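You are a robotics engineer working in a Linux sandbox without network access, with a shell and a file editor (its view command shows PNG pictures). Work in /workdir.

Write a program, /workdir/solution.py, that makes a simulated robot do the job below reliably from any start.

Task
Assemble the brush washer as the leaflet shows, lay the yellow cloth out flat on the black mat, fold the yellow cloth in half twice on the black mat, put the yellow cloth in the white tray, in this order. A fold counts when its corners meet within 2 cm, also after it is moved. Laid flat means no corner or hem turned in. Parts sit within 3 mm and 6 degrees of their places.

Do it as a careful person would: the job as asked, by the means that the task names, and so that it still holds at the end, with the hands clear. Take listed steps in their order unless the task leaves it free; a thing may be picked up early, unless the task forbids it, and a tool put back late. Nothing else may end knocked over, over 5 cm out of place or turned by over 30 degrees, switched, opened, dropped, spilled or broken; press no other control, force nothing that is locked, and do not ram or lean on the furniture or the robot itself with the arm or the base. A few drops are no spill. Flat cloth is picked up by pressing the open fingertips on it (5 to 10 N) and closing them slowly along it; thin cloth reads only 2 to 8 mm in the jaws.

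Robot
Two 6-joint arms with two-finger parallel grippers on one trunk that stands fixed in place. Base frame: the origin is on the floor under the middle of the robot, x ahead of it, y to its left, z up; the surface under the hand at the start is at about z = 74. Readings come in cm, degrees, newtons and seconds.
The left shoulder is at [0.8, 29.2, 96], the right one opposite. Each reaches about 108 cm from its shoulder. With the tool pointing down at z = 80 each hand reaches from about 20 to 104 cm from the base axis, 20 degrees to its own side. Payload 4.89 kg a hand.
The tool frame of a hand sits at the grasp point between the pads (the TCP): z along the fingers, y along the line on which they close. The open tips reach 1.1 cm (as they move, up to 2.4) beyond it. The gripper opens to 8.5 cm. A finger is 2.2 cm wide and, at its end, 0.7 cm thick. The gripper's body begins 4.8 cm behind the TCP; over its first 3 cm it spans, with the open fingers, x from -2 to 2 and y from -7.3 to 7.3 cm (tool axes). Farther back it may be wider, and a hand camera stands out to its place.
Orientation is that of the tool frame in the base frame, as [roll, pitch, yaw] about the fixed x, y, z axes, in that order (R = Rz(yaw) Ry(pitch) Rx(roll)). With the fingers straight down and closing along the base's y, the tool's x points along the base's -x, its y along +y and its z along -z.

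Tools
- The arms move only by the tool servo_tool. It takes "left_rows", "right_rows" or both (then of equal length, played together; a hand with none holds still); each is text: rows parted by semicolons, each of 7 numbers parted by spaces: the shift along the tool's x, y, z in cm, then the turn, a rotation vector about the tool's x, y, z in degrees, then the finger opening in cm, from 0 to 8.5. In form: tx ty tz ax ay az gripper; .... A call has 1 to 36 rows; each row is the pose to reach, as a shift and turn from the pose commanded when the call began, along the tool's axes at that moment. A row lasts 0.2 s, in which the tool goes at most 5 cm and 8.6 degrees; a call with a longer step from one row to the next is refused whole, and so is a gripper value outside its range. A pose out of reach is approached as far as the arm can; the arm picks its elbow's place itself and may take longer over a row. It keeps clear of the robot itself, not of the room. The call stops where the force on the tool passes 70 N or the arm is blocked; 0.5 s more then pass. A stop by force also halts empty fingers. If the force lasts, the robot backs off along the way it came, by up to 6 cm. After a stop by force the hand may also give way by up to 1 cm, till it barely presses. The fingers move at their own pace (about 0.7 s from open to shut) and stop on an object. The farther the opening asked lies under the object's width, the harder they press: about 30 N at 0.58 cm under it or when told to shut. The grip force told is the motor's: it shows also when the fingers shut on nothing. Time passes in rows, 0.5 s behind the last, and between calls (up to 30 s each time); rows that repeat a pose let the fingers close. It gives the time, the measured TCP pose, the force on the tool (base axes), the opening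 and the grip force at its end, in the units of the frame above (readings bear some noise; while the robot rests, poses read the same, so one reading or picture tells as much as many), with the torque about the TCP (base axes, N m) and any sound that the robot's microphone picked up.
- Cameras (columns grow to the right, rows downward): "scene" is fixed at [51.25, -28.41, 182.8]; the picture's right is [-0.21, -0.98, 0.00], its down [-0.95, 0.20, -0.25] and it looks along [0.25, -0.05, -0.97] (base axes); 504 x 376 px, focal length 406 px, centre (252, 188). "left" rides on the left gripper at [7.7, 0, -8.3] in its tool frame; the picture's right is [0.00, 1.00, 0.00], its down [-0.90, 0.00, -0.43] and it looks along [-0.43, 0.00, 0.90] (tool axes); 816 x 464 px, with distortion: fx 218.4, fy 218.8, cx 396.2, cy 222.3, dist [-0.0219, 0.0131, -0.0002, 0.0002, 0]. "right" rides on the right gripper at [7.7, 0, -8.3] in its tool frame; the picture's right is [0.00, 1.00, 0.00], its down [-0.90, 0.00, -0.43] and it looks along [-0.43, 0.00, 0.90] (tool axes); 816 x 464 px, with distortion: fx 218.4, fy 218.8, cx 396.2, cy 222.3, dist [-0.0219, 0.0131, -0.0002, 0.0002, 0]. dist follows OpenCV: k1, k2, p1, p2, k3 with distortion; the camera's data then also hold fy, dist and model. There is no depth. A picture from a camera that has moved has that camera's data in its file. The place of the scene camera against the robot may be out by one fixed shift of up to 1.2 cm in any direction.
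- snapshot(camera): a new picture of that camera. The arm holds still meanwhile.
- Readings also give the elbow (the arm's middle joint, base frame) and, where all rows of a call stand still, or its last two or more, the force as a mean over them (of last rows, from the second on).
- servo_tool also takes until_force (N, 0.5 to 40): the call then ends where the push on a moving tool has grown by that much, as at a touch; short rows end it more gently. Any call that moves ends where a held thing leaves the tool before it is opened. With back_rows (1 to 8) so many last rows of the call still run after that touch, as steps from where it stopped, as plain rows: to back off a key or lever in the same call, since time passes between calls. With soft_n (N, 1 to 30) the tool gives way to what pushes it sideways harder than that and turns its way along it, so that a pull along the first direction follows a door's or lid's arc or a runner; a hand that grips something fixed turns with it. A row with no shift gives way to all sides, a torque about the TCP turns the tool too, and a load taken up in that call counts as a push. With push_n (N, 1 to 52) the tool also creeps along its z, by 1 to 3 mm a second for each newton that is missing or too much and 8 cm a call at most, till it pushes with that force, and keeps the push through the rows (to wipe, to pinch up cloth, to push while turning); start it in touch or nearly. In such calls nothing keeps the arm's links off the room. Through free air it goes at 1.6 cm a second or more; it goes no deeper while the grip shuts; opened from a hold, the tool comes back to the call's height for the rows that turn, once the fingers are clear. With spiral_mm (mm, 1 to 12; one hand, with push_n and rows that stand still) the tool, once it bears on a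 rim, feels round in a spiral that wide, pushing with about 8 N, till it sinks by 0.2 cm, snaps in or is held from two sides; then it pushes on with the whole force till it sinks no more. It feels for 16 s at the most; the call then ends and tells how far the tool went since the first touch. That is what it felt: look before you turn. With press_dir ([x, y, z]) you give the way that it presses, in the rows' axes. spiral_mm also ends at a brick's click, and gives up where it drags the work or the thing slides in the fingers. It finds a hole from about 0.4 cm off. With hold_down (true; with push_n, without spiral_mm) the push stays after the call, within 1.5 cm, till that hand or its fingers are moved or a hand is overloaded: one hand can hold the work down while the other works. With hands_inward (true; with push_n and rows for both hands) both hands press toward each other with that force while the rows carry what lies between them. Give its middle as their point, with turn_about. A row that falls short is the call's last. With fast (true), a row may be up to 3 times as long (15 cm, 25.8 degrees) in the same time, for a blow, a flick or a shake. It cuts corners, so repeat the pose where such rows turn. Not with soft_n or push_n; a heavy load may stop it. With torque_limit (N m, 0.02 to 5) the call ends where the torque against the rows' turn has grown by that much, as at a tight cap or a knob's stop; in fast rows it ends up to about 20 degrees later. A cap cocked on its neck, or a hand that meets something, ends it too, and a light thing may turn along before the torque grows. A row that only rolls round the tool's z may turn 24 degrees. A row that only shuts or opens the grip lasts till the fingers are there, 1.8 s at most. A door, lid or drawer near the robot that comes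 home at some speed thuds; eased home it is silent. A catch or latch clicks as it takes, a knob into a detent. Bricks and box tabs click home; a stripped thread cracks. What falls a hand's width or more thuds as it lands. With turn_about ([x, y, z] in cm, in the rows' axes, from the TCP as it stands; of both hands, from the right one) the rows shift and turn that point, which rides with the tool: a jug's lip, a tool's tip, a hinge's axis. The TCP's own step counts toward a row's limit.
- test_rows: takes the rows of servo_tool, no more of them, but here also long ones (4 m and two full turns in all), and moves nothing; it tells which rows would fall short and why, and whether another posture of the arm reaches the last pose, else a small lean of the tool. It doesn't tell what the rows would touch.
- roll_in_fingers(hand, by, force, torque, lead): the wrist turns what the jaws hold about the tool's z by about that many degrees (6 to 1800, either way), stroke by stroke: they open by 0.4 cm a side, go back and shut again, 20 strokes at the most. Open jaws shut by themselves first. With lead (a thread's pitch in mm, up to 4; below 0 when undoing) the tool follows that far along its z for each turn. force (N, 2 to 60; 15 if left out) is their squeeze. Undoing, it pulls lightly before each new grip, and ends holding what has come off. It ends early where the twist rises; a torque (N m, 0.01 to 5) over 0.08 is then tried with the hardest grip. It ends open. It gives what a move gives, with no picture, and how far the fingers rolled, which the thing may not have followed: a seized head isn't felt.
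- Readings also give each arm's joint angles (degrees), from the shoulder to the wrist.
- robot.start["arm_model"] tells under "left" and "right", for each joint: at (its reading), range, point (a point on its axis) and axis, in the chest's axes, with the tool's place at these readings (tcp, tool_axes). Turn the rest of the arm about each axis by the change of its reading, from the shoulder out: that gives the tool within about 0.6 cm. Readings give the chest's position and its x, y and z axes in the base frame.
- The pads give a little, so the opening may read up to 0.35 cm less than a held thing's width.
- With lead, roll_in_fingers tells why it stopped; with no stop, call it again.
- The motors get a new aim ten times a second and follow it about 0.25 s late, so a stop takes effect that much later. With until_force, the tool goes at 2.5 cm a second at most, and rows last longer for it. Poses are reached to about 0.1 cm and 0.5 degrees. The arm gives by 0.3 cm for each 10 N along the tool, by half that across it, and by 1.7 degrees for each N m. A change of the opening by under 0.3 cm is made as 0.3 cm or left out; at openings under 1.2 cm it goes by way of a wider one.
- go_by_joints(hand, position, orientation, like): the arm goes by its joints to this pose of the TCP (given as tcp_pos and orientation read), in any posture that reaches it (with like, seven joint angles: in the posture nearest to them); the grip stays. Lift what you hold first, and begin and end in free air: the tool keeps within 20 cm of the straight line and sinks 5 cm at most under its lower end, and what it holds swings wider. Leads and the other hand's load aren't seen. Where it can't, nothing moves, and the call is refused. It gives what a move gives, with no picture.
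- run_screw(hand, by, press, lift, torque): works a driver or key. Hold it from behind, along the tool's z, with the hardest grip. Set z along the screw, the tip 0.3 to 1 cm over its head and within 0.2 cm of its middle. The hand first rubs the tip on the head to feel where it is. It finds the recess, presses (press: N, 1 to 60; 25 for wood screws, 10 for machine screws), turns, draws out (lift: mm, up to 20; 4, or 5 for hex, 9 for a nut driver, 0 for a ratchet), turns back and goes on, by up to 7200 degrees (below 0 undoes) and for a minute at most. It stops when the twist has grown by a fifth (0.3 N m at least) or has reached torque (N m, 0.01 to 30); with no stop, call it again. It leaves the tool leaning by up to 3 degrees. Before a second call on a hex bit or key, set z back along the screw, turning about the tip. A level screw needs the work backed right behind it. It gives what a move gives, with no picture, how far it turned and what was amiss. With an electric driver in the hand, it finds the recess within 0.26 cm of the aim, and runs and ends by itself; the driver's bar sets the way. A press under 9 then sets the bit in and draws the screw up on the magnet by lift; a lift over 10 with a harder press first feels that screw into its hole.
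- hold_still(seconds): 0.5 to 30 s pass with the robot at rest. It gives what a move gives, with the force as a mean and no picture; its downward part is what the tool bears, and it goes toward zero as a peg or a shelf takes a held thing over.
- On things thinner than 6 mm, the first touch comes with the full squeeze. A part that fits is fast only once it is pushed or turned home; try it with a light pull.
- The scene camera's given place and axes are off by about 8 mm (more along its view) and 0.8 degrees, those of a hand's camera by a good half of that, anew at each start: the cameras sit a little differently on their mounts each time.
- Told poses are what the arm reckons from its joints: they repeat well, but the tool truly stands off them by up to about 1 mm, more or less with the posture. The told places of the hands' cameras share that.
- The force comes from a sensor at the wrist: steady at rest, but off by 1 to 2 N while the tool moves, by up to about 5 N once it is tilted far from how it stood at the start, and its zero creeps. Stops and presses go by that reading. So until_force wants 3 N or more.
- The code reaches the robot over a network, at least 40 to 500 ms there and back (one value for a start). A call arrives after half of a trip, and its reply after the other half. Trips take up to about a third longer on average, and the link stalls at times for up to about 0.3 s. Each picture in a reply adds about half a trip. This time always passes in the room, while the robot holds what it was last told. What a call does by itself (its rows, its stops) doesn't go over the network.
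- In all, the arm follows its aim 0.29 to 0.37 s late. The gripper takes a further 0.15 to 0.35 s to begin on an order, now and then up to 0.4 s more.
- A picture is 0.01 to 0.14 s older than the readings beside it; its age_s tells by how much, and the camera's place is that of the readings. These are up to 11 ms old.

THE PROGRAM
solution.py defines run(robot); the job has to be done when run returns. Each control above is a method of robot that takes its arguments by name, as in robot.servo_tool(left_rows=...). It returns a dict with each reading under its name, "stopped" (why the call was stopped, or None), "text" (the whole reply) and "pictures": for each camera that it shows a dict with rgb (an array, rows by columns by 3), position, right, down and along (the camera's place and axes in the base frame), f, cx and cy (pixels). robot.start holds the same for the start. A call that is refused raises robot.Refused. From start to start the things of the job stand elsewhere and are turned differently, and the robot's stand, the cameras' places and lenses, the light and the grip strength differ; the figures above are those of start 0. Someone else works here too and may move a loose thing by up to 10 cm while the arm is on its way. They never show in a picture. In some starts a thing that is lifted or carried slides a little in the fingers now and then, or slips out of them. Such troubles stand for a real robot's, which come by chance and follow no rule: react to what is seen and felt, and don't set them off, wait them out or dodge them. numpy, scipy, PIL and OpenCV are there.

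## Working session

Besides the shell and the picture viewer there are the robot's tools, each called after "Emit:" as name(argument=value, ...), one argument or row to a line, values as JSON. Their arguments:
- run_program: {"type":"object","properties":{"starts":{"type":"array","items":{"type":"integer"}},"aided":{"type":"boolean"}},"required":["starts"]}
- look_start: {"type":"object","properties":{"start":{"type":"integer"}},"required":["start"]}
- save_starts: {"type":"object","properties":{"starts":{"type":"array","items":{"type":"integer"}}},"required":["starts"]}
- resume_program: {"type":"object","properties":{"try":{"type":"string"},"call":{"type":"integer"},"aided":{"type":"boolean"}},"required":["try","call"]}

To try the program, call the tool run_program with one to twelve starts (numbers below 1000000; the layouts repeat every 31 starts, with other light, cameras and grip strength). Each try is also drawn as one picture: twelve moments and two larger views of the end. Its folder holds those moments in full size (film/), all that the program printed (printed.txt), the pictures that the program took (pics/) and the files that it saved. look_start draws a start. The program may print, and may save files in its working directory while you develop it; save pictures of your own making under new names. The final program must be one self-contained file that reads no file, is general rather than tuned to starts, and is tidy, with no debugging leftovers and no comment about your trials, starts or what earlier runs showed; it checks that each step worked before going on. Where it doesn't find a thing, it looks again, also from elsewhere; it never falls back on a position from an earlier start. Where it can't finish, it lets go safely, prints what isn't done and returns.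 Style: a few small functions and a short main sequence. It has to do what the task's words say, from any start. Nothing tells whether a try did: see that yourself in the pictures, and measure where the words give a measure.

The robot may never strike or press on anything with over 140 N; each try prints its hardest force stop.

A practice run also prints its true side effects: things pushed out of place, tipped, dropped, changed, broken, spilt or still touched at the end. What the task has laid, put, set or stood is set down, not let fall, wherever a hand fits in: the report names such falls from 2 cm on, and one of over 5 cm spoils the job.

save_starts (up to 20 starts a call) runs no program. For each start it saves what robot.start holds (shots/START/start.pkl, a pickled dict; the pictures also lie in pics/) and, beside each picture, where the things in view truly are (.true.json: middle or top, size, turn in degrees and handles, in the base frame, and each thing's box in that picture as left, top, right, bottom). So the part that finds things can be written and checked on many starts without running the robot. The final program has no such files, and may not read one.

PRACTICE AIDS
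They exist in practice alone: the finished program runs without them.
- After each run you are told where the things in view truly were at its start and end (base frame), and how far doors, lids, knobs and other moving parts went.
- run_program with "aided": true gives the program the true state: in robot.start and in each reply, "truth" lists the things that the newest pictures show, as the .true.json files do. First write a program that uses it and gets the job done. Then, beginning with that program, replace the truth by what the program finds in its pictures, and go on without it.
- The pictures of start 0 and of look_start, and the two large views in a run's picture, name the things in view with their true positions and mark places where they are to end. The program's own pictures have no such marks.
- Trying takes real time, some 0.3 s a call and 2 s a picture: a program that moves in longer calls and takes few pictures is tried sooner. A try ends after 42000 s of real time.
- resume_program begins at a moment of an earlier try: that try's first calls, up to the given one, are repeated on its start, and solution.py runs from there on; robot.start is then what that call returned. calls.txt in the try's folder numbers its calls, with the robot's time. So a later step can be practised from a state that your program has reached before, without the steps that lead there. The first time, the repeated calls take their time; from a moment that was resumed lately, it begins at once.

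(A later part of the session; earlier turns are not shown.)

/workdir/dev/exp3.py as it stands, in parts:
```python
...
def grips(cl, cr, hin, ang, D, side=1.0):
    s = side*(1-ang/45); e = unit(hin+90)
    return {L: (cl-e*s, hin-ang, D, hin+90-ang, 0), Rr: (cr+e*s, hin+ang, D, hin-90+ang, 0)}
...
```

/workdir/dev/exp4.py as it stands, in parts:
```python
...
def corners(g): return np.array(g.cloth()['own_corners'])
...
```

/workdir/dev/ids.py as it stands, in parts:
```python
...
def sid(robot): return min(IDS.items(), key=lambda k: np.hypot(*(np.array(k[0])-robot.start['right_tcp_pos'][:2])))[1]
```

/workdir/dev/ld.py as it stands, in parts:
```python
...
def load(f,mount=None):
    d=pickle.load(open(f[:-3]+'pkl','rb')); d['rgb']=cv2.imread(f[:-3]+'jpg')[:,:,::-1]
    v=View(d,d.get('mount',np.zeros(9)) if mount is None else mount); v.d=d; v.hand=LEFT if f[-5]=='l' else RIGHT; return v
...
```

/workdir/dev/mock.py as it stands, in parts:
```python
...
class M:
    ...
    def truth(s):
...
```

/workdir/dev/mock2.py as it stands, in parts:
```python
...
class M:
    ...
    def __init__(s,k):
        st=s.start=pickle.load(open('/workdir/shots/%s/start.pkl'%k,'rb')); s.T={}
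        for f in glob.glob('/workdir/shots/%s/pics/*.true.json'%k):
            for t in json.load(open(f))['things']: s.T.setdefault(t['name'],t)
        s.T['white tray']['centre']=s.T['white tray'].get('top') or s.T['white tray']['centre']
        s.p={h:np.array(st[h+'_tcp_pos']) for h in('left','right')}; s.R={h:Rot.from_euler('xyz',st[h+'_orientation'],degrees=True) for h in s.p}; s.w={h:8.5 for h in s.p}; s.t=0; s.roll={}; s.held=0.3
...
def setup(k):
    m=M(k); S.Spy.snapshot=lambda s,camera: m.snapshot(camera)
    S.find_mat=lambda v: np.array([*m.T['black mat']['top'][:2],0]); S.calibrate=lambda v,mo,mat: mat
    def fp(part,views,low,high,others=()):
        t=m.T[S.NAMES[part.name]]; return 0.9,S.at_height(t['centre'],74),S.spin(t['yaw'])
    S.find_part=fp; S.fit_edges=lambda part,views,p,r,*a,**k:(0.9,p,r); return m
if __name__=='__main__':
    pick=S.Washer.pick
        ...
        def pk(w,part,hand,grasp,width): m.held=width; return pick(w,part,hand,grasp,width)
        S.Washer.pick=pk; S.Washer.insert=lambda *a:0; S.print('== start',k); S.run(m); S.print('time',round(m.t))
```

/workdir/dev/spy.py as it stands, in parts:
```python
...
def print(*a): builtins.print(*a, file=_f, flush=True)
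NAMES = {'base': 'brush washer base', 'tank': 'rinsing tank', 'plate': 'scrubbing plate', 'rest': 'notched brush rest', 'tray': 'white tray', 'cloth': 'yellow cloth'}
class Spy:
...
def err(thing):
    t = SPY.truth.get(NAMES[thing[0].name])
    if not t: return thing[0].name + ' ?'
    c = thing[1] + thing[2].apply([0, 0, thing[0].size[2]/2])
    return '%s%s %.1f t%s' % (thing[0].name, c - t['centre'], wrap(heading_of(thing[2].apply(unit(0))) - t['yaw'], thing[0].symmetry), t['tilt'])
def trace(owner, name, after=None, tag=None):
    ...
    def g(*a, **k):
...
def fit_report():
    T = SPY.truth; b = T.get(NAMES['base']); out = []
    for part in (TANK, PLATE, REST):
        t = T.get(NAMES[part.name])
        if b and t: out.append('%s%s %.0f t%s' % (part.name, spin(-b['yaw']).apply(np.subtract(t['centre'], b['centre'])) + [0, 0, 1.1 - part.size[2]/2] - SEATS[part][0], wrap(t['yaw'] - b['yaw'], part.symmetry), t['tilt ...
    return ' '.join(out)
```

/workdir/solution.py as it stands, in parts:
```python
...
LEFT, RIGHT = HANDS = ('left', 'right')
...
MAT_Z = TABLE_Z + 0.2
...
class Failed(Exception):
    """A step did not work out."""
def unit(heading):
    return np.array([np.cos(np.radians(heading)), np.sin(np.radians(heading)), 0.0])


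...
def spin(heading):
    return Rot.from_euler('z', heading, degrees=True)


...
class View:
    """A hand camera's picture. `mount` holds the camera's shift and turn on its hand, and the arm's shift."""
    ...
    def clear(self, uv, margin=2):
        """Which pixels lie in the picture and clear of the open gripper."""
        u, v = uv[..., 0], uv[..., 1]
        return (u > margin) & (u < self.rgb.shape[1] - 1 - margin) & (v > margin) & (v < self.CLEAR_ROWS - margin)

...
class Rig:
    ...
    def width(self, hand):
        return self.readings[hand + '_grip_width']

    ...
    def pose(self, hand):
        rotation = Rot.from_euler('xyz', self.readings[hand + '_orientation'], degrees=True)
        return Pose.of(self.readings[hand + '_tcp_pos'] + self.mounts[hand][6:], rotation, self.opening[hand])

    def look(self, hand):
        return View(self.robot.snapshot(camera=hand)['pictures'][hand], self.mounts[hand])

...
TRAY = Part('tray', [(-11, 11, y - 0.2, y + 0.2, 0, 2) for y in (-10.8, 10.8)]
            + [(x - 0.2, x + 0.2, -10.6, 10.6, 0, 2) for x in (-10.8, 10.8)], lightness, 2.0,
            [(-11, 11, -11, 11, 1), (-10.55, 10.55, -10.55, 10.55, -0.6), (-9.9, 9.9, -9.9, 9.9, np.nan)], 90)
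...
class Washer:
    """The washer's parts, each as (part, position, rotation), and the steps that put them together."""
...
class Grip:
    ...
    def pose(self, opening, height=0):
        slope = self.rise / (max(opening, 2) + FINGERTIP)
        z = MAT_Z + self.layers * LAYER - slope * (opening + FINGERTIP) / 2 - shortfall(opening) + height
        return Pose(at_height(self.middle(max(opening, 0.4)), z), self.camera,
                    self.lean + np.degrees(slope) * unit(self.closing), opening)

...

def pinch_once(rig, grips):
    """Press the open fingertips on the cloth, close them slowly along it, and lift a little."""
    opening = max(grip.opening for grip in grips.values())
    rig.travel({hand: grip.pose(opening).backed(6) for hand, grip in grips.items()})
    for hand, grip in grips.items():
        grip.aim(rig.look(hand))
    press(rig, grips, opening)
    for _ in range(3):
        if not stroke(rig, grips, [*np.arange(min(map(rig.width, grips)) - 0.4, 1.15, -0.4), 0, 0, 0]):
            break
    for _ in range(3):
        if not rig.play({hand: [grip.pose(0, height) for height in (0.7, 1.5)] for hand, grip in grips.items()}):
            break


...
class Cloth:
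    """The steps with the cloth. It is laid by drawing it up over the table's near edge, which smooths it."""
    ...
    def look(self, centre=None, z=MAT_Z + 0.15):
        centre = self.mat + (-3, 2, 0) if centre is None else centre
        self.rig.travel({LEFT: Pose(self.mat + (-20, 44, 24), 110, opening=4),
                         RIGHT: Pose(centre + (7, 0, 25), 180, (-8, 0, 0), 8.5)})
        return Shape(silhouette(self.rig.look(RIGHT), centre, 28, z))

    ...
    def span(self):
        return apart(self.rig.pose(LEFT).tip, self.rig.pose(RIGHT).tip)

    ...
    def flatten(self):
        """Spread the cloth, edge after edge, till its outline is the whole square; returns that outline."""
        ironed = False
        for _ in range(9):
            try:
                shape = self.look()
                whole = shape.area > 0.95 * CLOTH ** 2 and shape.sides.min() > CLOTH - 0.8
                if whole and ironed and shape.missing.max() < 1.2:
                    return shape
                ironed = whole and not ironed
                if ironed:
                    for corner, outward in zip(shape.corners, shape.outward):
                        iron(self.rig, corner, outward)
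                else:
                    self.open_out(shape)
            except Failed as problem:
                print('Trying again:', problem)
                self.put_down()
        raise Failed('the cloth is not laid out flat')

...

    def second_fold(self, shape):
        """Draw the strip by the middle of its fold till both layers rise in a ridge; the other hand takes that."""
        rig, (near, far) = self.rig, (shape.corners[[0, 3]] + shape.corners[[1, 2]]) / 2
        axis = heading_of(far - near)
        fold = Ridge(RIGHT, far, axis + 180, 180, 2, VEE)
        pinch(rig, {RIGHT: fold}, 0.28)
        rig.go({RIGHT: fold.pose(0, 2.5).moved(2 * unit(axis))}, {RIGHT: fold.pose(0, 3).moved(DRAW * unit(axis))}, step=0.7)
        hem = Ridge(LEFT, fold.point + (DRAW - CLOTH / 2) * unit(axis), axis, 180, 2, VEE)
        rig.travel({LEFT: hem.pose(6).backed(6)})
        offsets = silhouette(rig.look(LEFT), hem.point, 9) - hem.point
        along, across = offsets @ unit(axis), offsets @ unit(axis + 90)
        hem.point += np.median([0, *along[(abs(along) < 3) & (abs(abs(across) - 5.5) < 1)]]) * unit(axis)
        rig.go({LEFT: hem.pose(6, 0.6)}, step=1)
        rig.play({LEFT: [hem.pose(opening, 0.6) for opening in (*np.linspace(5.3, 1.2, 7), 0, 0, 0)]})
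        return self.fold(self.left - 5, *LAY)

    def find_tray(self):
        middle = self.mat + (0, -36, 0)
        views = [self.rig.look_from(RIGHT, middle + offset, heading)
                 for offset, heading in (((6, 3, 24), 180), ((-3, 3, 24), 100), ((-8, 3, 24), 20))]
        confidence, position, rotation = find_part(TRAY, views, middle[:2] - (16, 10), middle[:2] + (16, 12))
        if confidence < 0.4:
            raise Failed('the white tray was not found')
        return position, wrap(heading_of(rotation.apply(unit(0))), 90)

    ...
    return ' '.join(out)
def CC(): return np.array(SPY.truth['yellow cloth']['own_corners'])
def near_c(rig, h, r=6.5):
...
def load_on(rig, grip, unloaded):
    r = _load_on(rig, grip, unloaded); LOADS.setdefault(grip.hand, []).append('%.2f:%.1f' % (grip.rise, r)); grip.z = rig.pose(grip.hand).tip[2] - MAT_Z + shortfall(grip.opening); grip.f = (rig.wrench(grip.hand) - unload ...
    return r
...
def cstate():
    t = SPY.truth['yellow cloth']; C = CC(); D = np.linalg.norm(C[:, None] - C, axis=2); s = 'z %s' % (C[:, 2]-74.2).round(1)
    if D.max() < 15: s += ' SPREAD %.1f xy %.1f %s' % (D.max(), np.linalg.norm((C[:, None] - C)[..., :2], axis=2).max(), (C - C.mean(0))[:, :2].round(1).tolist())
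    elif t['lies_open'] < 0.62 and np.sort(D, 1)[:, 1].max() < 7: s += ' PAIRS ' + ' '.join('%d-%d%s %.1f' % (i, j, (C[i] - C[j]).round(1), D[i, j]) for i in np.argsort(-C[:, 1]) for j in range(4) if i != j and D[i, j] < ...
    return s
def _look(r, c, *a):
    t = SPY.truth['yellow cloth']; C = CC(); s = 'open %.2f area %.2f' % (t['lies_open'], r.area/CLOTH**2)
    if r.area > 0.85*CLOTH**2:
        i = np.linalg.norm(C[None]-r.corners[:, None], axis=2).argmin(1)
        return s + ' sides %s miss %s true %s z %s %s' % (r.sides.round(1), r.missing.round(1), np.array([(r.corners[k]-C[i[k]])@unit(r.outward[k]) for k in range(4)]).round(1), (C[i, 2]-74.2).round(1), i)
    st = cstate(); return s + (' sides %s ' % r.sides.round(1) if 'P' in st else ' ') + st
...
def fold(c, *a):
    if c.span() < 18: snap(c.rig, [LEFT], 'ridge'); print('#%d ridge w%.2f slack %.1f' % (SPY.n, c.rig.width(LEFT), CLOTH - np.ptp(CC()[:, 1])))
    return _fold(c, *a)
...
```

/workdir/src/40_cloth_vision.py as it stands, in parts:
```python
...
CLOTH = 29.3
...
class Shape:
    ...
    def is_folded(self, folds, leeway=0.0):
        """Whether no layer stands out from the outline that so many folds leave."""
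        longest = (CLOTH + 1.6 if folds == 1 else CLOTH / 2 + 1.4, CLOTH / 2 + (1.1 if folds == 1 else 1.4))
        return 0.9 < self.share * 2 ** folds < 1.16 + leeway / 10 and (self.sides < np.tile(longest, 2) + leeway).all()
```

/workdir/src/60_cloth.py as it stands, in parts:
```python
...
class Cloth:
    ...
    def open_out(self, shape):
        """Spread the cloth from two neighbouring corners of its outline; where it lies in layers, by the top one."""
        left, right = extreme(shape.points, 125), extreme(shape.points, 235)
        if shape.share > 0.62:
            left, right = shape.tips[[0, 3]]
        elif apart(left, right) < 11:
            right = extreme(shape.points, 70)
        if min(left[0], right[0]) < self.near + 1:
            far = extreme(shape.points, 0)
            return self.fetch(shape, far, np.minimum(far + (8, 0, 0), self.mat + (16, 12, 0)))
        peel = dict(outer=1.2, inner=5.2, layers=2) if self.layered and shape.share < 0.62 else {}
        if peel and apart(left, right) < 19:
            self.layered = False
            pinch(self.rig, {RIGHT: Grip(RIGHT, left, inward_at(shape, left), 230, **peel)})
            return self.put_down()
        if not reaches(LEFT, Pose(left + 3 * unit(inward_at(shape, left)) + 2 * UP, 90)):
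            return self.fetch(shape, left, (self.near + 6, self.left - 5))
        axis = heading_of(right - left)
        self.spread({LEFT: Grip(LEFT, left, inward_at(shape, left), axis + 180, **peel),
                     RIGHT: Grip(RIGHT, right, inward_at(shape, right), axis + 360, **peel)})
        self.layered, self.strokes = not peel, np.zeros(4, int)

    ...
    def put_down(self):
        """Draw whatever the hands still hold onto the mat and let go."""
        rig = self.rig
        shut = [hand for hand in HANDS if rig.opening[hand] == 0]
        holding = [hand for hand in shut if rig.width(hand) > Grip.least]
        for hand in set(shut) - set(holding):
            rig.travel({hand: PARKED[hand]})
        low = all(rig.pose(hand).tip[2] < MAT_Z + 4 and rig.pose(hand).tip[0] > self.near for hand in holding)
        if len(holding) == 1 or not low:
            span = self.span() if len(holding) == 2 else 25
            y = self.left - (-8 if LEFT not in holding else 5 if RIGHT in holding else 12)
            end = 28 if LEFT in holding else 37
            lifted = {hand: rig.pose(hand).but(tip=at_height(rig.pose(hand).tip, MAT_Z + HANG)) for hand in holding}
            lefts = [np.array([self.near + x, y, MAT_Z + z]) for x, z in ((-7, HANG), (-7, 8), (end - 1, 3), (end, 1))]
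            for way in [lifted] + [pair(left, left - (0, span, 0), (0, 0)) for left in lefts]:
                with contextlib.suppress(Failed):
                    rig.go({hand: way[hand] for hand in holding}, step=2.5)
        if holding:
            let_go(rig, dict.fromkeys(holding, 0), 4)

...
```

```bash
cd /workdir && cp -r src dev/src_023 && python - <<'E'
import re
p='src/40_cloth_vision.py'; s=open(p).read()
s=s.replace("return 0.9 < self.share * 2 ** folds < 1.16 + leeway / 10 and","return 0.94 - leeway / 10 < self.share * 2 ** folds < 1.16 + leeway / 10 and")
open(p,'w').write(s)
E
cat > dev/trC.py <<'E'
def CC(): return np.array(SPY.truth['yellow cloth']['own_corners'])
def near_c(rig, h, r=6.5):
    p = rig.pose(h); t = p.rotation.inv().apply(CC() - p.tip); return ' '.join('c%d%s' % (i, (t[i]*[1, 1, -1]).round(1)) for i in np.argsort(np.linalg.norm(t, axis=1)) if np.linalg.norm(t[i]) < r)
def snap(rig, hands, tag):
    old, SPY.tag = SPY.tag, tag
    for h in hands: rig.look(h)
    SPY.tag = old
LOADS = {}
_load_on = load_on
def load_on(rig, grip, unloaded):
    r = _load_on(rig, grip, unloaded); LOADS.setdefault(grip.hand, []).append('%.2f:%.1f' % (grip.rise, r))
    return r
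def _pinched(r, rig, grips):
    snap(rig, grips, 'up'); s = ' | '.join('%s w%.2f %s (%s)' % (h[0], rig.width(h), '' if isinstance(g, Ridge) else near_c(rig, h), LOADS[h][-1]) for h, g in grips.items()); LOADS.clear(); return s
trace(None, 'pinch_once', _pinched, 'pinch')
trace(Cloth, 'fetch', lambda *a: '')
trace(Cloth, 'spread', lambda r, c, g: 'peel' if g[LEFT].layers > 1 else '')
trace(Cloth, 'put_down', lambda *a: '')
def cstate():
    t = SPY.truth['yellow cloth']; C = CC(); D = np.linalg.norm(C[:, None] - C, axis=2); s = 'z %s' % (C[:, 2]-74.2).round(1)
    if D.max() < 15: s += ' SPREAD %.1f xy %.1f x%s y%s' % (D.max(), np.linalg.norm((C[:, None] - C)[..., :2], axis=2).max(), (C - C.mean(0))[:, 0].round(1), (C - C.mean(0))[:, 1].round(1))
    elif t['lies_open'] < 0.62 and np.sort(D, 1)[:, 1].max() < 7: s += ' PAIRS ' + ' '.join('%d-%d%s %.1f' % (i, j, (C[i] - C[j]).round(1), D[i, j]) for i in np.argsort(-C[:, 1]) for j in range(4) if i != j and D[i, j] < 7 and (C[i, 2], i) > (C[j, 2], j))
    return s
def _look(r, c, *a):
    t = SPY.truth['yellow cloth']; C = CC(); s = 'open %.2f share %.2f' % (t['lies_open'], r.share)
    if r.share > 0.85:
        i = np.linalg.norm(C[None]-r.corners[:, None], axis=2).argmin(1)
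        return s + ' sides %s miss %s true %s z %s %s' % (r.sides.round(1), r.missing.round(1), np.array([(r.corners[k]-C[i[k]])@unit(r.outward[k]) for k in range(4)]).round(1), (C[i, 2]-74.2).round(1), i)
    st = cstate(); return s + (' sides %s ' % r.sides.round(1) if 'P' in st else ' ') + st
trace(Cloth, 'look', _look)
trace(Cloth, 'find_tray', lambda r, c: err((TRAY, r[0], spin(r[1]))))
trace(None, 'iron', lambda *a: '', 'iron')
trace(None, 'pat', lambda *a: '', 'pat')
_tap = tap
def tap(rig, *a):
    C0 = CC(); _tap(rig, *a); snap(rig, [RIGHT], 'tapped'); print('#%d tap moved x%s y%s tipz %.2f' % (SPY.n, (CC() - C0)[:, 0].round(1), (CC() - C0)[:, 1].round(1), rig.pose(RIGHT).tip[2] - MAT_Z))
_let_go = let_go
def let_go(rig, outward, widest, *a, **k):
    loud = np.ptp(CC(), axis=0).max() < 31 and all(rig.width(h) > 0.09 for h in outward) and not k
    if loud: snap(rig, outward, 'laid'); before = cstate()
    _let_go(rig, outward, widest, *a, **k)
    if loud and 'SPREAD' in before: print('   laid', before)
_fold = Cloth.fold
def fold(c, *a):
    if c.span() < 18: snap(c.rig, [LEFT], 'ridge'); print('#%d ridge w%.2f slack %.1f' % (SPY.n, c.rig.width(LEFT), CLOTH - np.ptp(CC()[:, 1])))
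    return _fold(c, *a)
Cloth.fold = fold
trace(Cloth, 'second_fold', None, 'f2')
E
cat > dev/expF.py <<'E'
_stow = Cloth.stow
def stow(c, shape):
    global FORCE, CAP
    if FORCE: FORCE, CAP = False, SPY.t + 260; c.folds, c.layered = 0, True; print('FORCED'); raise Failed('forced')
    _stow(c, shape)
Cloth.stow = stow
_next = Cloth.next_step
def next_step(c):
    if SPY.t > CAP: print('CAPPED'); return True
    return _next(c)
Cloth.next_step = next_step
_run = run
def run(robot):
    global SPY, HEM, DRAW, TAP, FORCE, CAP; SPY = Spy(robot); k = STARTS.index(sid(robot))
    HEM, DRAW, TAP, FORCE, CAP = (0.6, 1.2)[k % 2], (5, 6.5)[k // 2 % 2], ((1.0, 1.2), (3.1, 1.2))[k // 4 % 2], k in (0, 7, 9), 800
    print('HEM', HEM, 'DRAW', DRAW, 'TAP', TAP, 'FORCE', FORCE)
    if FORCE: Washer.assemble = lambda w: 0
    try: _run(SPY); print(fit_report())
    except Exception: print('CRASH', traceback.format_exc()[-400:])
E
cat > dev/build.sh <<'E'
#!/bin/bash
cd /workdir; cat src/*.py dev/spy.py dev/trC.py dev/ids.py.txt "$@" > solution.py
E
chmod +x dev/build.sh; dev/build.sh dev/expF.py
cat > dev/mock3.py <<'E'
exec(open('/workdir/dev/mock2.py').read().split("if __name__")[0])
import cv2
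sil0=S.silhouette
def real(f,centre):
    d=pickle.load(open(f,'rb')); d['rgb']=cv2.imread(f[:-3]+'jpg')[:,:,::-1]; return sil0(S.View(d,d['mount']),centre,28)
for k in sys.argv[1:]:
    m=setup(k); mat=np.array(m.T['black mat']['top']); st={'n':0}; tray=np.array(m.T['white tray']['centre'])-mat
    if hasattr(S,'Washer'): S.Washer.assemble=lambda w:0
    def rect(x0,x1,y0,y1):
        c=np.array([[x0,y0,0],[x1,y0,0],[x1,y1,0],[x0,y1,0]],float)+mat; return np.vstack([np.linspace(c[i],c[(i+1)%4],300) for i in range(4)])
    F=sorted(glob.glob('/workdir/runs/011_start%s/*look_r.pkl'%k))
    sq=rect(-17.5,11.8,-10.3,19); cut=sq[(sq-mat)@S.unit(45)<20.3]; pk=rect(-18,-3,2,17); strip=rect(-17.5,-3,-11.8,17.5)
    once=[cut,cut,sq,strip,pk,pk,pk]
    seq=[real(f,mat+(-3,2,0)) for f in F[:2]]+[rect(-18,8,-7,18)]+once+([pk,strip]+once if S.STARTS.index(int(k)) in (0,7,9) else [])+[rect(tray[0]-7.5,tray[0]+7.5,tray[1]-7.5,tray[1]+7.5)]
    def sil(view,centre,reach,z=0):
        if reach==28: st['n']+=1; st['P']=seq[min(st['n']-1,len(seq)-1)]
        if reach==9: return rect(-14,1,-9,14)
        return st['P']
    S.silhouette=sil; m.held=0.4; S.print('== start',k); S.run(m); S.print('time',round(m.t))
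E
python dev/mock3.py 2 3 4 6 10 13 14 20 21 24 25 30 2>&1 | tail -5; grep '==\|!!\|Trying\|CRASH\|GAVE\|time\|not\|CAPPED\|error' /tmp/mock/log.txt | cut -c1-200 | head -90
```

```text
== start 2
Trying again: forced
!! right {'stretch81.8@[ 98. -29.  77.]', 'stretch81.6@[ 97. -29.  77.]', 'stretch81.3@[ 97. -29.  78.]'} [ 97.6 -28.7  77.4] t 343
trace error find_tray yaw'], thing[0].symmetry), t['tilt'])
time 565
== start 3
trace error find_tray yaw'], thing[0].symmetry), t['tilt'])
time 362
== start 4
trace error find_tray yaw'], thing[0].symmetry), t['tilt'])
time 345
== start 6
!! right {'stretch81.9@[ 96. -21.  77.]', 'stretch82.1@[ 97. -21.  77.]', 'stretch81.4@[ 96. -21.  77.]', 'stretch81.7@[ 96. -21.  77.]'} [ 96.6 -20.5  77.2] t 126
trace error find_tray yaw'], thing[0].symmetry), t['tilt'])
time 369
== start 10
The fold is not neat; the cloth is opened again.
trace error find_tray yaw'], thing[0].symmetry), t['tilt'])
time 372
== start 13
trace error find_tray yaw'], thing[0].symmetry), t['tilt'])
time 346
== start 14
trace error find_tray yaw'], thing[0].symmetry), t['tilt'])
time 364
== start 20
Trying again: forced
!! right {'stretch81.8@[ 98. -29.  77.]', 'stretch81.6@[ 97. -29.  77.]', 'stretch81.3@[ 97. -29.  78.]'} [ 97.6 -28.7  77.4] t 327
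trace error find_tray yaw'], thing[0].symmetry), t['tilt'])
time 549
== start 21
trace error find_tray yaw'], thing[0].symmetry), t['tilt'])
time 346
== start 24
Trying again: forced
!! right {'stretch81.8@[ 98. -29.  77.]', 'stretch81.6@[ 97. -29.  77.]', 'stretch81.3@[ 97. -29.  78.]'} [ 97.6 -28.7  77.4] t 327
trace error find_tray yaw'], thing[0].symmetry), t['tilt'])
time 549
== start 25
trace error find_tray yaw'], thing[0].symmetry), t['tilt'])
time 327
== start 30
trace error find_tray yaw'], thing[0].symmetry), t['tilt'])
time 325
```

```bash
cd /workdir && sed -i 's/self.mat + (16, 12, 0)/self.mat + (14, 12, 0)/; s/end = 28 if LEFT in holding else 37/end = 28 if LEFT in holding else 35/' src/60_cloth.py && dev/build.sh dev/expF.py && python dev/mock3.py 2 6 2>&1 | tail -5; grep '==\|!!\|Trying\|CRASH\|GAVE\|time\|not\|CAPPED' /tmp/mock/log.txt | cut -c1-200 | head
```

```text
== start 2
Trying again: forced
time 565
== start 6
!! right {'stretch82.1@[ 95. -20.  77.]', 'stretch81.6@[ 94. -21.  77.]', 'stretch81.8@[ 95. -21.  77.]', 'stretch81.4@[ 94. -21.  77.]'} [ 94.7 -20.5  77. ] t 125
time 369
```

Emit:
run_program(
  starts=[2,3,4,6,10,13,14,20,21,24,25,30],
  aided=true,
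)

```text
start 2: the program ran to its end; ended at 646 s after 265 calls; force stops 0; side effects: none; picture: runs/023_start2/film.png
truly, at the start (base frame, cm): brush washer base middle [77.4, -1.0, 75.1], turned 80.0 degrees; rinsing tank middle [97.3, 5.1, 76.2], turned -111.0 degrees; scrubbing plate middle [90.2, -3.6, 76.9], turned -139.0 degrees; notched brush rest middle [63.1, 2.0, 76.0], turned 159.0 degrees; yellow cloth middle [76.8, -36.0, 76.1], its own corners [[78.8, -34.5, 74.3], [85.7, -38.9, 74.3], [68.5, -42.4, 74.3], [68.2, -25.2, 74.4]], 28% lying open; black mat top [78.8, -32.7, 74.2], turned -90.0 degrees; white tray top [81.1, -69.1, 74.4], turned -96.0 degrees
truly, at the end (base frame, cm): brush washer base middle [77.4, -1.0, 75.1], turned 80.0 degrees; rinsing tank middle [97.3, 5.1, 76.2], turned -111.0 degrees; scrubbing plate middle [90.2, -3.6, 76.9], turned -139.0 degrees; notched brush rest middle [63.1, 2.0, 76.0], turned 159.0 degrees; yellow cloth middle [68.7, -28.7, 74.5], its own corners [[62.7, -43.3, 74.3], [62.9, -15.1, 75.0], [62.6, -14.5, 75.2], [62.7, -43.5, 74.4]], 48% lying open; black mat top [78.8, -32.7, 74.2], turned -90.0 degrees; white tray top [81.1, -69.1, 74.4], turned -96.0 degrees; white tray middle [81.1, -69.1, 75.0], turned -96.0 degrees

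start 3: the program ran to its end; ended at 490 s after 231 calls; force stops 0; side effects: none; picture: runs/023_start3/film.png
truly, at the start (base frame, cm): brush washer base middle [79.3, -4.2, 75.1], turned 172.0 degrees; rinsing tank middle [77.7, 6.8, 76.2], turned 46.0 degrees; scrubbing plate middle [96.3, -2.1, 76.9], turned -111.0 degrees; notched brush rest middle [63.7, -6.1, 76.0], turned 18.0 degrees; yellow cloth middle [75.8, -39.8, 75.8], its own corners [[77.2, -36.4, 74.3], [82.3, -41.8, 74.3], [69.0, -48.9, 74.3], [64.2, -30.6, 74.3]], 29% lying open; black mat top [78.8, -32.7, 74.2], turned -90.0 degrees; white tray top [77.0, -70.5, 74.4], turned -90.0 degrees
truly, at the end (base frame, cm): brush washer base middle [64.8, 4.1, 75.1], turned -180.0 degrees; rinsing tank middle [66.8, 4.2, 77.2], turned 90.0 degrees; scrubbing plate middle [66.9, 4.2, 78.3], turned 180.0 degrees; notched brush rest middle [61.4, 4.1, 77.2], turned 0.0 degrees; yellow cloth middle [77.6, -71.0, 74.8], its own corners [[72.5, -62.6, 74.7], [72.1, -63.2, 76.2], [71.7, -63.3, 75.2], [71.7, -63.4, 74.5]], 26% lying open; black mat top [78.8, -32.7, 74.2], turned -90.0 degrees; white tray top [77.0, -70.5, 74.4], turned -90.0 degrees; white tray middle [77.0, -70.5, 75.0], turned -90.0 degrees

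start 4: the program ran to its end; ended at 682 s after 269 calls; force stops 0; side effects: none; picture: runs/023_start4/film.png
truly, at the start (base frame, cm): brush washer base middle [95.9, -5.4, 75.1], turned 36.0 degrees; rinsing tank middle [74.0, -1.4, 76.2], turned 67.0 degrees; scrubbing plate middle [89.9, 7.4, 76.9], turned -108.0 degrees; notched brush rest middle [61.6, 4.5, 76.0], turned 134.0 degrees; yellow cloth middle [77.4, -35.5, 75.9], its own corners [[77.7, -32.4, 74.3], [82.9, -37.8, 74.3], [68.5, -41.6, 74.3], [68.2, -24.4, 74.4]], 31% lying open; black mat top [78.8, -32.7, 74.2], turned -90.0 degrees; white tray top [81.1, -68.4, 74.4], turned -83.0 degrees; sepia wash bottle cap middle [76.2, 82.3, 82.2], turned -89.0 degrees; grey paint bottle cap middle [74.1, 85.5, 84.5], turned -84.0 degrees; sepia wash bottle middle [76.2, 82.3, 79.4], turned -89.0 degrees; thin dark resin sliver middle [65.3, 86.7, 76.1], turned -60.0 degrees; grey paint bottle middle [74.1, 85.5, 80.5], turned -84.0 degrees; green paintbrush middle [58.5, 89.8, 76.3], turned -62.0 degrees; black paint bottle cap middle [71.5, 91.9, 82.3], turned 94.0 degrees; black paint bottle middle [71.5, 91.9, 79.4], turned 94.0 degrees; yellow flat paintbrush middle [76.7, 87.1, 76.5], turned 156.0 degrees
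truly, at the end (base frame, cm): brush washer base middle [77.0, 8.3, 75.1], turned 0.0 degrees; rinsing tank middle [75.1, 8.3, 77.2], turned 90.0 degrees; scrubbing plate middle [75.1, 8.3, 78.3], turned -180.0 degrees; notched brush rest middle [61.0, 6.7, 74.7], turned 146.0 degrees; yellow cloth middle [77.4, -35.5, 75.9], its own corners [[77.7, -32.4, 74.3], [82.9, -37.8, 74.3], [68.5, -41.6, 74.3], [68.2, -24.4, 74.4]], 31% lying open; black mat top [78.8, -32.7, 74.2], turned -90.0 degrees; white tray top [81.1, -68.4, 74.4], turned -83.0 degrees; white tray middle [81.1, -68.4, 75.0], turned -83.0 degrees
truly, parts that move: top black chest of drawers black drawer slides from 0 (shut) to 343 (open) mm: 0 at the start, 0 to 0 on the way, 0 at the end

start 6: the program ran to its end; ended at 485 s after 207 calls; force stops 0; side effects: none; picture: runs/023_start6/film.png
truly, at the start (base frame, cm): brush washer base middle [78.7, 4.7, 75.1], turned 57.0 degrees; rinsing tank middle [72.9, -10.4, 76.3], turned -130.0 degrees; scrubbing plate middle [65.7, 0.1, 76.9], turned -42.0 degrees; notched brush rest middle [94.6, -1.1, 76.0], turned 25.0 degrees; yellow cloth middle [75.8, -28.9, 76.0], its own corners [[78.2, -25.5, 74.3], [81.0, -32.3, 74.3], [66.4, -36.9, 74.3], [67.7, -15.9, 74.5]], 36% lying open; black mat top [78.8, -32.7, 74.2], turned -90.0 degrees; white tray top [78.5, -69.9, 74.4], turned -84.0 degrees; white tray middle [78.5, -69.9, 75.0], turned -84.0 degrees
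truly, at the end (base frame, cm): brush washer base middle [78.7, 4.9, 75.1], turned 56.0 degrees; rinsing tank middle [77.7, 3.2, 77.2], turned -124.0 degrees; scrubbing plate middle [77.7, 3.1, 78.3], turned -123.0 degrees; notched brush rest middle [80.5, 7.6, 77.2], turned 56.0 degrees; yellow cloth middle [79.8, -70.0, 74.8], its own corners [[75.0, -61.4, 74.6], [74.5, -62.8, 76.4], [73.4, -62.4, 75.0], [74.1, -62.2, 74.6]], 27% lying open; black mat top [78.8, -32.7, 74.2], turned -90.0 degrees; white tray top [78.5, -69.9, 74.4], turned -84.0 degrees; white tray middle [78.5, -69.9, 75.0], turned -84.0 degrees

start 10: the program ran to its end; ended at 511 s after 215 calls; force stops 0; side effects: none; picture: runs/023_start10/film.png
truly, at the start (base frame, cm): brush washer base middle [65.8, -6.0, 75.1], turned 90.0 degrees; rinsing tank middle [83.0, -2.3, 76.2], turned -106.0 degrees; scrubbing plate middle [95.2, 4.9, 76.9], turned -68.0 degrees; notched brush rest middle [75.8, 8.2, 76.0], turned 83.0 degrees; yellow cloth middle [77.4, -27.8, 76.1], its own corners [[77.7, -25.7, 74.3], [85.7, -29.8, 74.3], [71.3, -37.2, 74.3], [67.0, -18.4, 74.3]], 31% lying open; black mat top [78.8, -32.7, 74.2], turned -90.0 degrees; white tray top [82.2, -67.7, 74.4], turned -87.0 degrees; white tray middle [82.2, -67.7, 75.0], turned -87.0 degrees
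truly, at the end (base frame, cm): brush washer base middle [65.0, 4.2, 75.1], turned 90.0 degrees; rinsing tank middle [65.0, 2.2, 77.2], turned -90.0 degrees; scrubbing plate middle [65.1, 2.1, 78.3], turned -90.0 degrees; notched brush rest middle [65.0, 7.5, 77.2], turned 91.0 degrees; yellow cloth middle [81.4, -67.6, 74.8], its own corners [[75.0, -59.3, 74.7], [75.1, -61.4, 75.7], [74.3, -61.3, 75.0], [74.9, -59.7, 74.8]], 28% lying open; black mat top [78.8, -32.7, 74.2], turned -90.0 degrees; white tray top [82.2, -67.7, 74.4], turned -87.0 degrees; white tray middle [82.2, -67.7, 75.0], turned -87.0 degrees

start 13: the program ran to its end; ended at 500 s after 226 calls; force stops 0; side effects: none; picture: runs/023_start13/film.png
truly, at the start (base frame, cm): brush washer base middle [71.6, 2.9, 75.1], turned 167.0 degrees; rinsing tank middle [95.8, 2.1, 76.2], turned -77.0 degrees; scrubbing plate middle [79.7, -6.2, 76.9], turned -69.0 degrees; notched brush rest middle [83.2, 1.7, 76.0], turned -48.0 degrees; yellow cloth middle [77.7, -30.5, 75.8], its own corners [[77.1, -28.9, 74.3], [84.1, -30.0, 74.3], [72.6, -41.5, 74.3], [65.3, -22.8, 74.3]], 33% lying open; black mat top [78.8, -32.7, 74.2], turned -90.0 degrees; white tray top [73.1, -67.8, 74.4], turned -82.0 degrees; white tray middle [73.1, -67.8, 75.0], turned -82.0 degrees
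truly, at the end (base frame, cm): brush washer base middle [70.8, 4.3, 75.1], turned -180.0 degrees; rinsing tank middle [72.8, 4.3, 77.2], turned -90.0 degrees; scrubbing plate middle [72.9, 4.3, 78.3], turned 0.0 degrees; notched brush rest middle [67.5, 4.4, 77.2], turned 0.0 degrees; yellow cloth middle [73.7, -67.5, 74.7], its own corners [[67.6, -59.9, 74.6], [67.9, -60.3, 76.1], [67.4, -60.2, 75.3], [67.1, -60.3, 74.5]], 26% lying open; black mat top [78.8, -32.7, 74.2], turned -90.0 degrees; white tray top [73.1, -67.8, 74.4], turned -82.0 degrees; white tray middle [73.1, -67.8, 75.0], turned -82.0 degrees

start 14: the program ran to its end; ended at 771 s after 322 calls; force stops 0; side effects: none; picture: runs/023_start14/film.png
truly, at the start (base frame, cm): brush washer base middle [65.7, -6.8, 75.1], turned 150.0 degrees; rinsing tank middle [89.3, -8.2, 76.2], turned -153.0 degrees; scrubbing plate middle [80.8, -13.7, 76.9], turned 180.0 degrees; notched brush rest middle [91.4, 0.2, 76.0], turned 134.0 degrees; yellow cloth middle [81.9, -36.6, 75.6], its own corners [[83.5, -34.8, 74.3], [87.0, -41.1, 74.3], [71.2, -40.3, 74.3], [75.9, -23.7, 74.4]], 29% lying open; black mat top [78.8, -37.7, 74.2], turned -90.0 degrees; white tray top [72.1, -73.2, 74.4], turned -90.0 degrees
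truly, at the end (base frame, cm): brush washer base middle [70.8, -0.8, 75.1], turned 135.0 degrees; rinsing tank middle [72.3, -2.1, 77.2], turned -135.0 degrees; scrubbing plate middle [72.3, -2.1, 78.3], turned 135.0 degrees; notched brush rest middle [93.4, 4.9, 76.7], turned 166.0 degrees; yellow cloth middle [81.9, -36.6, 75.6], its own corners [[83.5, -34.8, 74.3], [87.0, -41.1, 74.3], [71.2, -40.3, 74.3], [75.9, -23.7, 74.4]], 29% lying open; black mat top [78.8, -37.7, 74.2], turned -90.0 degrees; white tray top [72.1, -73.2, 74.4], turned -90.0 degrees; white tray middle [72.1, -73.2, 75.0], turned -90.0 degrees
truly, parts that move: top black chest of drawers black drawer slides from 0 (shut) to 343 (open) mm: 0 at the start, 0 to 0 on the way, 0 at the end; second black chest of drawers black drawer slides from 0 (shut) to 343 (open) mm: 0 at the start, 0 to 0 on the way, 0 at the end

start 20: the program ran to its end; ended at 999 s after 477 calls; force stops 0; side effects: none; picture: runs/023_start20/film.png
truly, at the start (base frame, cm): brush washer base middle [66.7, -9.2, 75.2], turned -75.0 degrees; rinsing tank middle [65.3, 4.6, 76.2], turned -132.0 degrees; scrubbing plate middle [94.7, -1.1, 76.9], turned 76.0 degrees; notched brush rest middle [85.7, 4.9, 76.0], turned 149.0 degrees; yellow cloth middle [82.8, -37.5, 76.3], its own corners [[82.5, -33.9, 74.3], [89.5, -36.7, 74.3], [77.6, -48.2, 74.3], [70.1, -30.7, 74.5]], 31% lying open; black mat top [78.8, -32.7, 74.2], turned -90.0 degrees; white tray top [80.7, -66.8, 74.4], turned -92.0 degrees
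truly, at the end (base frame, cm): brush washer base middle [64.7, -3.0, 75.1], turned -78.0 degrees; rinsing tank middle [65.0, 6.5, 76.2], turned -140.0 degrees; scrubbing plate middle [94.7, -1.1, 76.9], turned 76.0 degrees; notched brush rest middle [85.7, 4.9, 76.0], turned 149.0 degrees; yellow cloth middle [67.7, -28.8, 74.5], its own corners [[61.5, -13.6, 74.3], [61.3, -15.0, 74.5], [60.7, -43.7, 74.9], [61.0, -43.5, 74.7]], 48% lying open; black mat top [78.8, -32.7, 74.2], turned -90.0 degrees; white tray top [80.7, -66.8, 74.4], turned -92.0 degrees; white tray middle [80.7, -66.8, 75.0], turned -92.0 degrees

start 21: the program ran to its end; ended at 613 s after 245 calls; force stops 0; side effects: none; picture: runs/023_start21/film.png
truly, at the start (base frame, cm): brush washer base middle [81.4, -2.9, 75.1], turned -48.0 degrees; rinsing tank middle [76.4, 10.6, 76.2], turned -136.0 degrees; scrubbing plate middle [96.4, 3.6, 76.9], turned 142.0 degrees; notched brush rest middle [67.8, 6.1, 76.0], turned 63.0 degrees; yellow cloth middle [80.6, -29.9, 75.9], its own corners [[80.0, -26.3, 74.3], [86.4, -29.6, 74.3], [75.0, -39.9, 74.3], [67.1, -23.5, 74.3]], 33% lying open; black mat top [78.8, -32.7, 74.2], turned -90.0 degrees; white tray top [79.6, -68.9, 74.4], turned -76.0 degrees; white tray middle [79.6, -68.9, 75.0], turned -76.0 degrees
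truly, at the end (base frame, cm): brush washer base middle [83.3, 4.1, 75.1], turned -136.0 degrees; rinsing tank middle [84.8, 5.4, 77.2], turned -136.0 degrees; scrubbing plate middle [84.8, 5.3, 78.3], turned -136.0 degrees; notched brush rest middle [81.0, 1.8, 77.2], turned 44.0 degrees; yellow cloth middle [80.9, -68.8, 74.8], its own corners [[75.0, -61.0, 74.5], [74.6, -62.0, 76.0], [73.9, -61.9, 75.3], [73.9, -62.3, 74.5]], 26% lying open; black mat top [78.8, -32.7, 74.2], turned -90.0 degrees; white tray top [79.6, -68.9, 74.4], turned -76.0 degrees; white tray middle [79.6, -68.9, 75.0], turned -76.0 degrees
truly, parts that move: top black chest of drawers black drawer slides from 0 (shut) to 343 (open) mm: 0 at the start, 0 to 0 on the way, 0 at the end

start 24: the program ran to its end; ended at 763 s after 455 calls; force stops 0; side effects: none; picture: runs/023_start24/film.png
truly, at the start (base frame, cm): brush washer base middle [62.8, -8.1, 75.1], turned -179.0 degrees; rinsing tank middle [79.1, -2.5, 76.2], turned -82.0 degrees; scrubbing plate middle [69.9, 11.1, 76.9], turned 108.0 degrees; notched brush rest middle [69.4, 0.4, 76.0], turned 97.0 degrees; yellow cloth middle [79.3, -35.6, 76.0], its own corners [[78.9, -32.8, 74.6], [84.4, -36.6, 74.3], [73.1, -44.7, 74.3], [66.3, -28.5, 74.4]], 33% lying open; black mat top [78.8, -32.7, 74.2], turned -90.0 degrees; white tray top [81.8, -70.2, 74.4], turned -83.0 degrees; white tray middle [81.8, -70.2, 75.0], turned -83.0 degrees
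truly, at the end (base frame, cm): brush washer base middle [62.8, -8.1, 75.1], turned -179.0 degrees; rinsing tank middle [79.1, -2.5, 76.2], turned -82.0 degrees; scrubbing plate middle [69.9, 11.1, 76.9], turned 108.0 degrees; notched brush rest middle [69.4, 0.4, 76.0], turned 97.0 degrees; yellow cloth middle [67.8, -29.1, 74.4], its own corners [[61.0, -14.5, 75.6], [60.9, -43.5, 75.2], [61.1, -43.8, 74.3], [61.9, -15.0, 75.1]], 51% lying open; black mat top [78.8, -32.7, 74.2], turned -90.0 degrees; white tray top [81.8, -70.2, 74.4], turned -83.0 degrees; white tray middle [81.8, -70.2, 75.0], turned -83.0 degrees

start 25: the program ran to its end; ended at 537 s after 249 calls; force stops 0; side effects: none; picture: runs/023_start25/film.png
truly, at the start (base frame, cm): brush washer base middle [92.8, 1.1, 75.1], turned -14.0 degrees; rinsing tank middle [79.9, -7.9, 76.2], turned -124.0 degrees; scrubbing plate middle [76.5, 3.7, 76.9], turned 176.0 degrees; notched brush rest middle [63.2, 10.2, 76.0], turned -126.0 degrees; yellow cloth middle [80.5, -28.7, 76.0], its own corners [[79.8, -28.2, 74.3], [86.4, -30.3, 74.3], [75.7, -38.8, 74.3], [67.7, -22.2, 74.4]], 31% lying open; black mat top [78.8, -32.7, 74.2], turned -90.0 degrees; white tray top [79.3, -70.5, 74.4], turned -93.0 degrees
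truly, at the end (base frame, cm): brush washer base middle [65.1, 0.4, 75.1], turned 0.0 degrees; rinsing tank middle [63.1, 0.4, 77.2], turned -90.0 degrees; scrubbing plate middle [63.1, 0.4, 78.3], turned -179.0 degrees; notched brush rest middle [68.4, 0.3, 77.2], turned 180.0 degrees; yellow cloth middle [80.6, -70.3, 74.8], its own corners [[76.3, -61.5, 74.8], [77.1, -61.3, 74.5], [76.5, -61.3, 75.9], [76.2, -62.1, 75.1]], 26% lying open; black mat top [78.8, -32.7, 74.2], turned -90.0 degrees; white tray top [79.3, -70.5, 74.4], turned -93.0 degrees; white tray middle [79.3, -70.5, 75.0], turned -93.0 degrees

start 30: the program ran to its end; ended at 659 s after 331 calls; force stops 0; side effects: wiping cloth is still touched; picture: runs/023_start30/film.png
truly, at the start (base frame, cm): brush washer base middle [78.3, -6.8, 75.1], turned -92.0 degrees; rinsing tank middle [98.0, 2.1, 76.2], turned 46.0 degrees; scrubbing plate middle [76.1, 4.2, 76.9], turned -57.0 degrees; notched brush rest middle [90.2, -10.4, 76.0], turned 21.0 degrees; yellow cloth middle [82.6, -39.1, 76.1], its own corners [[84.7, -37.3, 74.3], [88.0, -43.2, 74.3], [73.0, -41.4, 74.3], [73.9, -27.8, 74.4]], 26% lying open; black mat top [78.8, -37.7, 74.2], turned -90.0 degrees; white tray top [77.1, -74.4, 74.4], turned -104.0 degrees
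truly, at the end (base frame, cm): brush washer base middle [65.2, -0.7, 75.1], turned -90.0 degrees; rinsing tank middle [65.3, 1.2, 77.2], turned 90.0 degrees; scrubbing plate middle [65.3, 1.2, 78.3], turned -89.0 degrees; notched brush rest middle [65.2, -4.0, 77.2], turned 90.0 degrees; yellow cloth middle [74.0, -27.1, 75.0], its own corners [[84.5, -39.8, 74.3], [61.1, -25.6, 74.6], [58.3, -17.3, 75.4], [77.0, -34.9, 74.4]], 41% lying open; black mat top [78.8, -37.7, 74.2], turned -90.0 degrees; white tray top [77.1, -74.4, 74.4], turned -104.0 degrees; brush washer leaflet middle [114.8, -13.3, 87.3], turned -90.0 degrees; white tray middle [77.1, -74.4, 75.0], turned -104.0 degrees
truly, parts that move: top black chest of drawers black drawer slides from 0 (shut) to 343 (open) mm: 0 at the start, 0 to 0 on the way, 0 at the end
```

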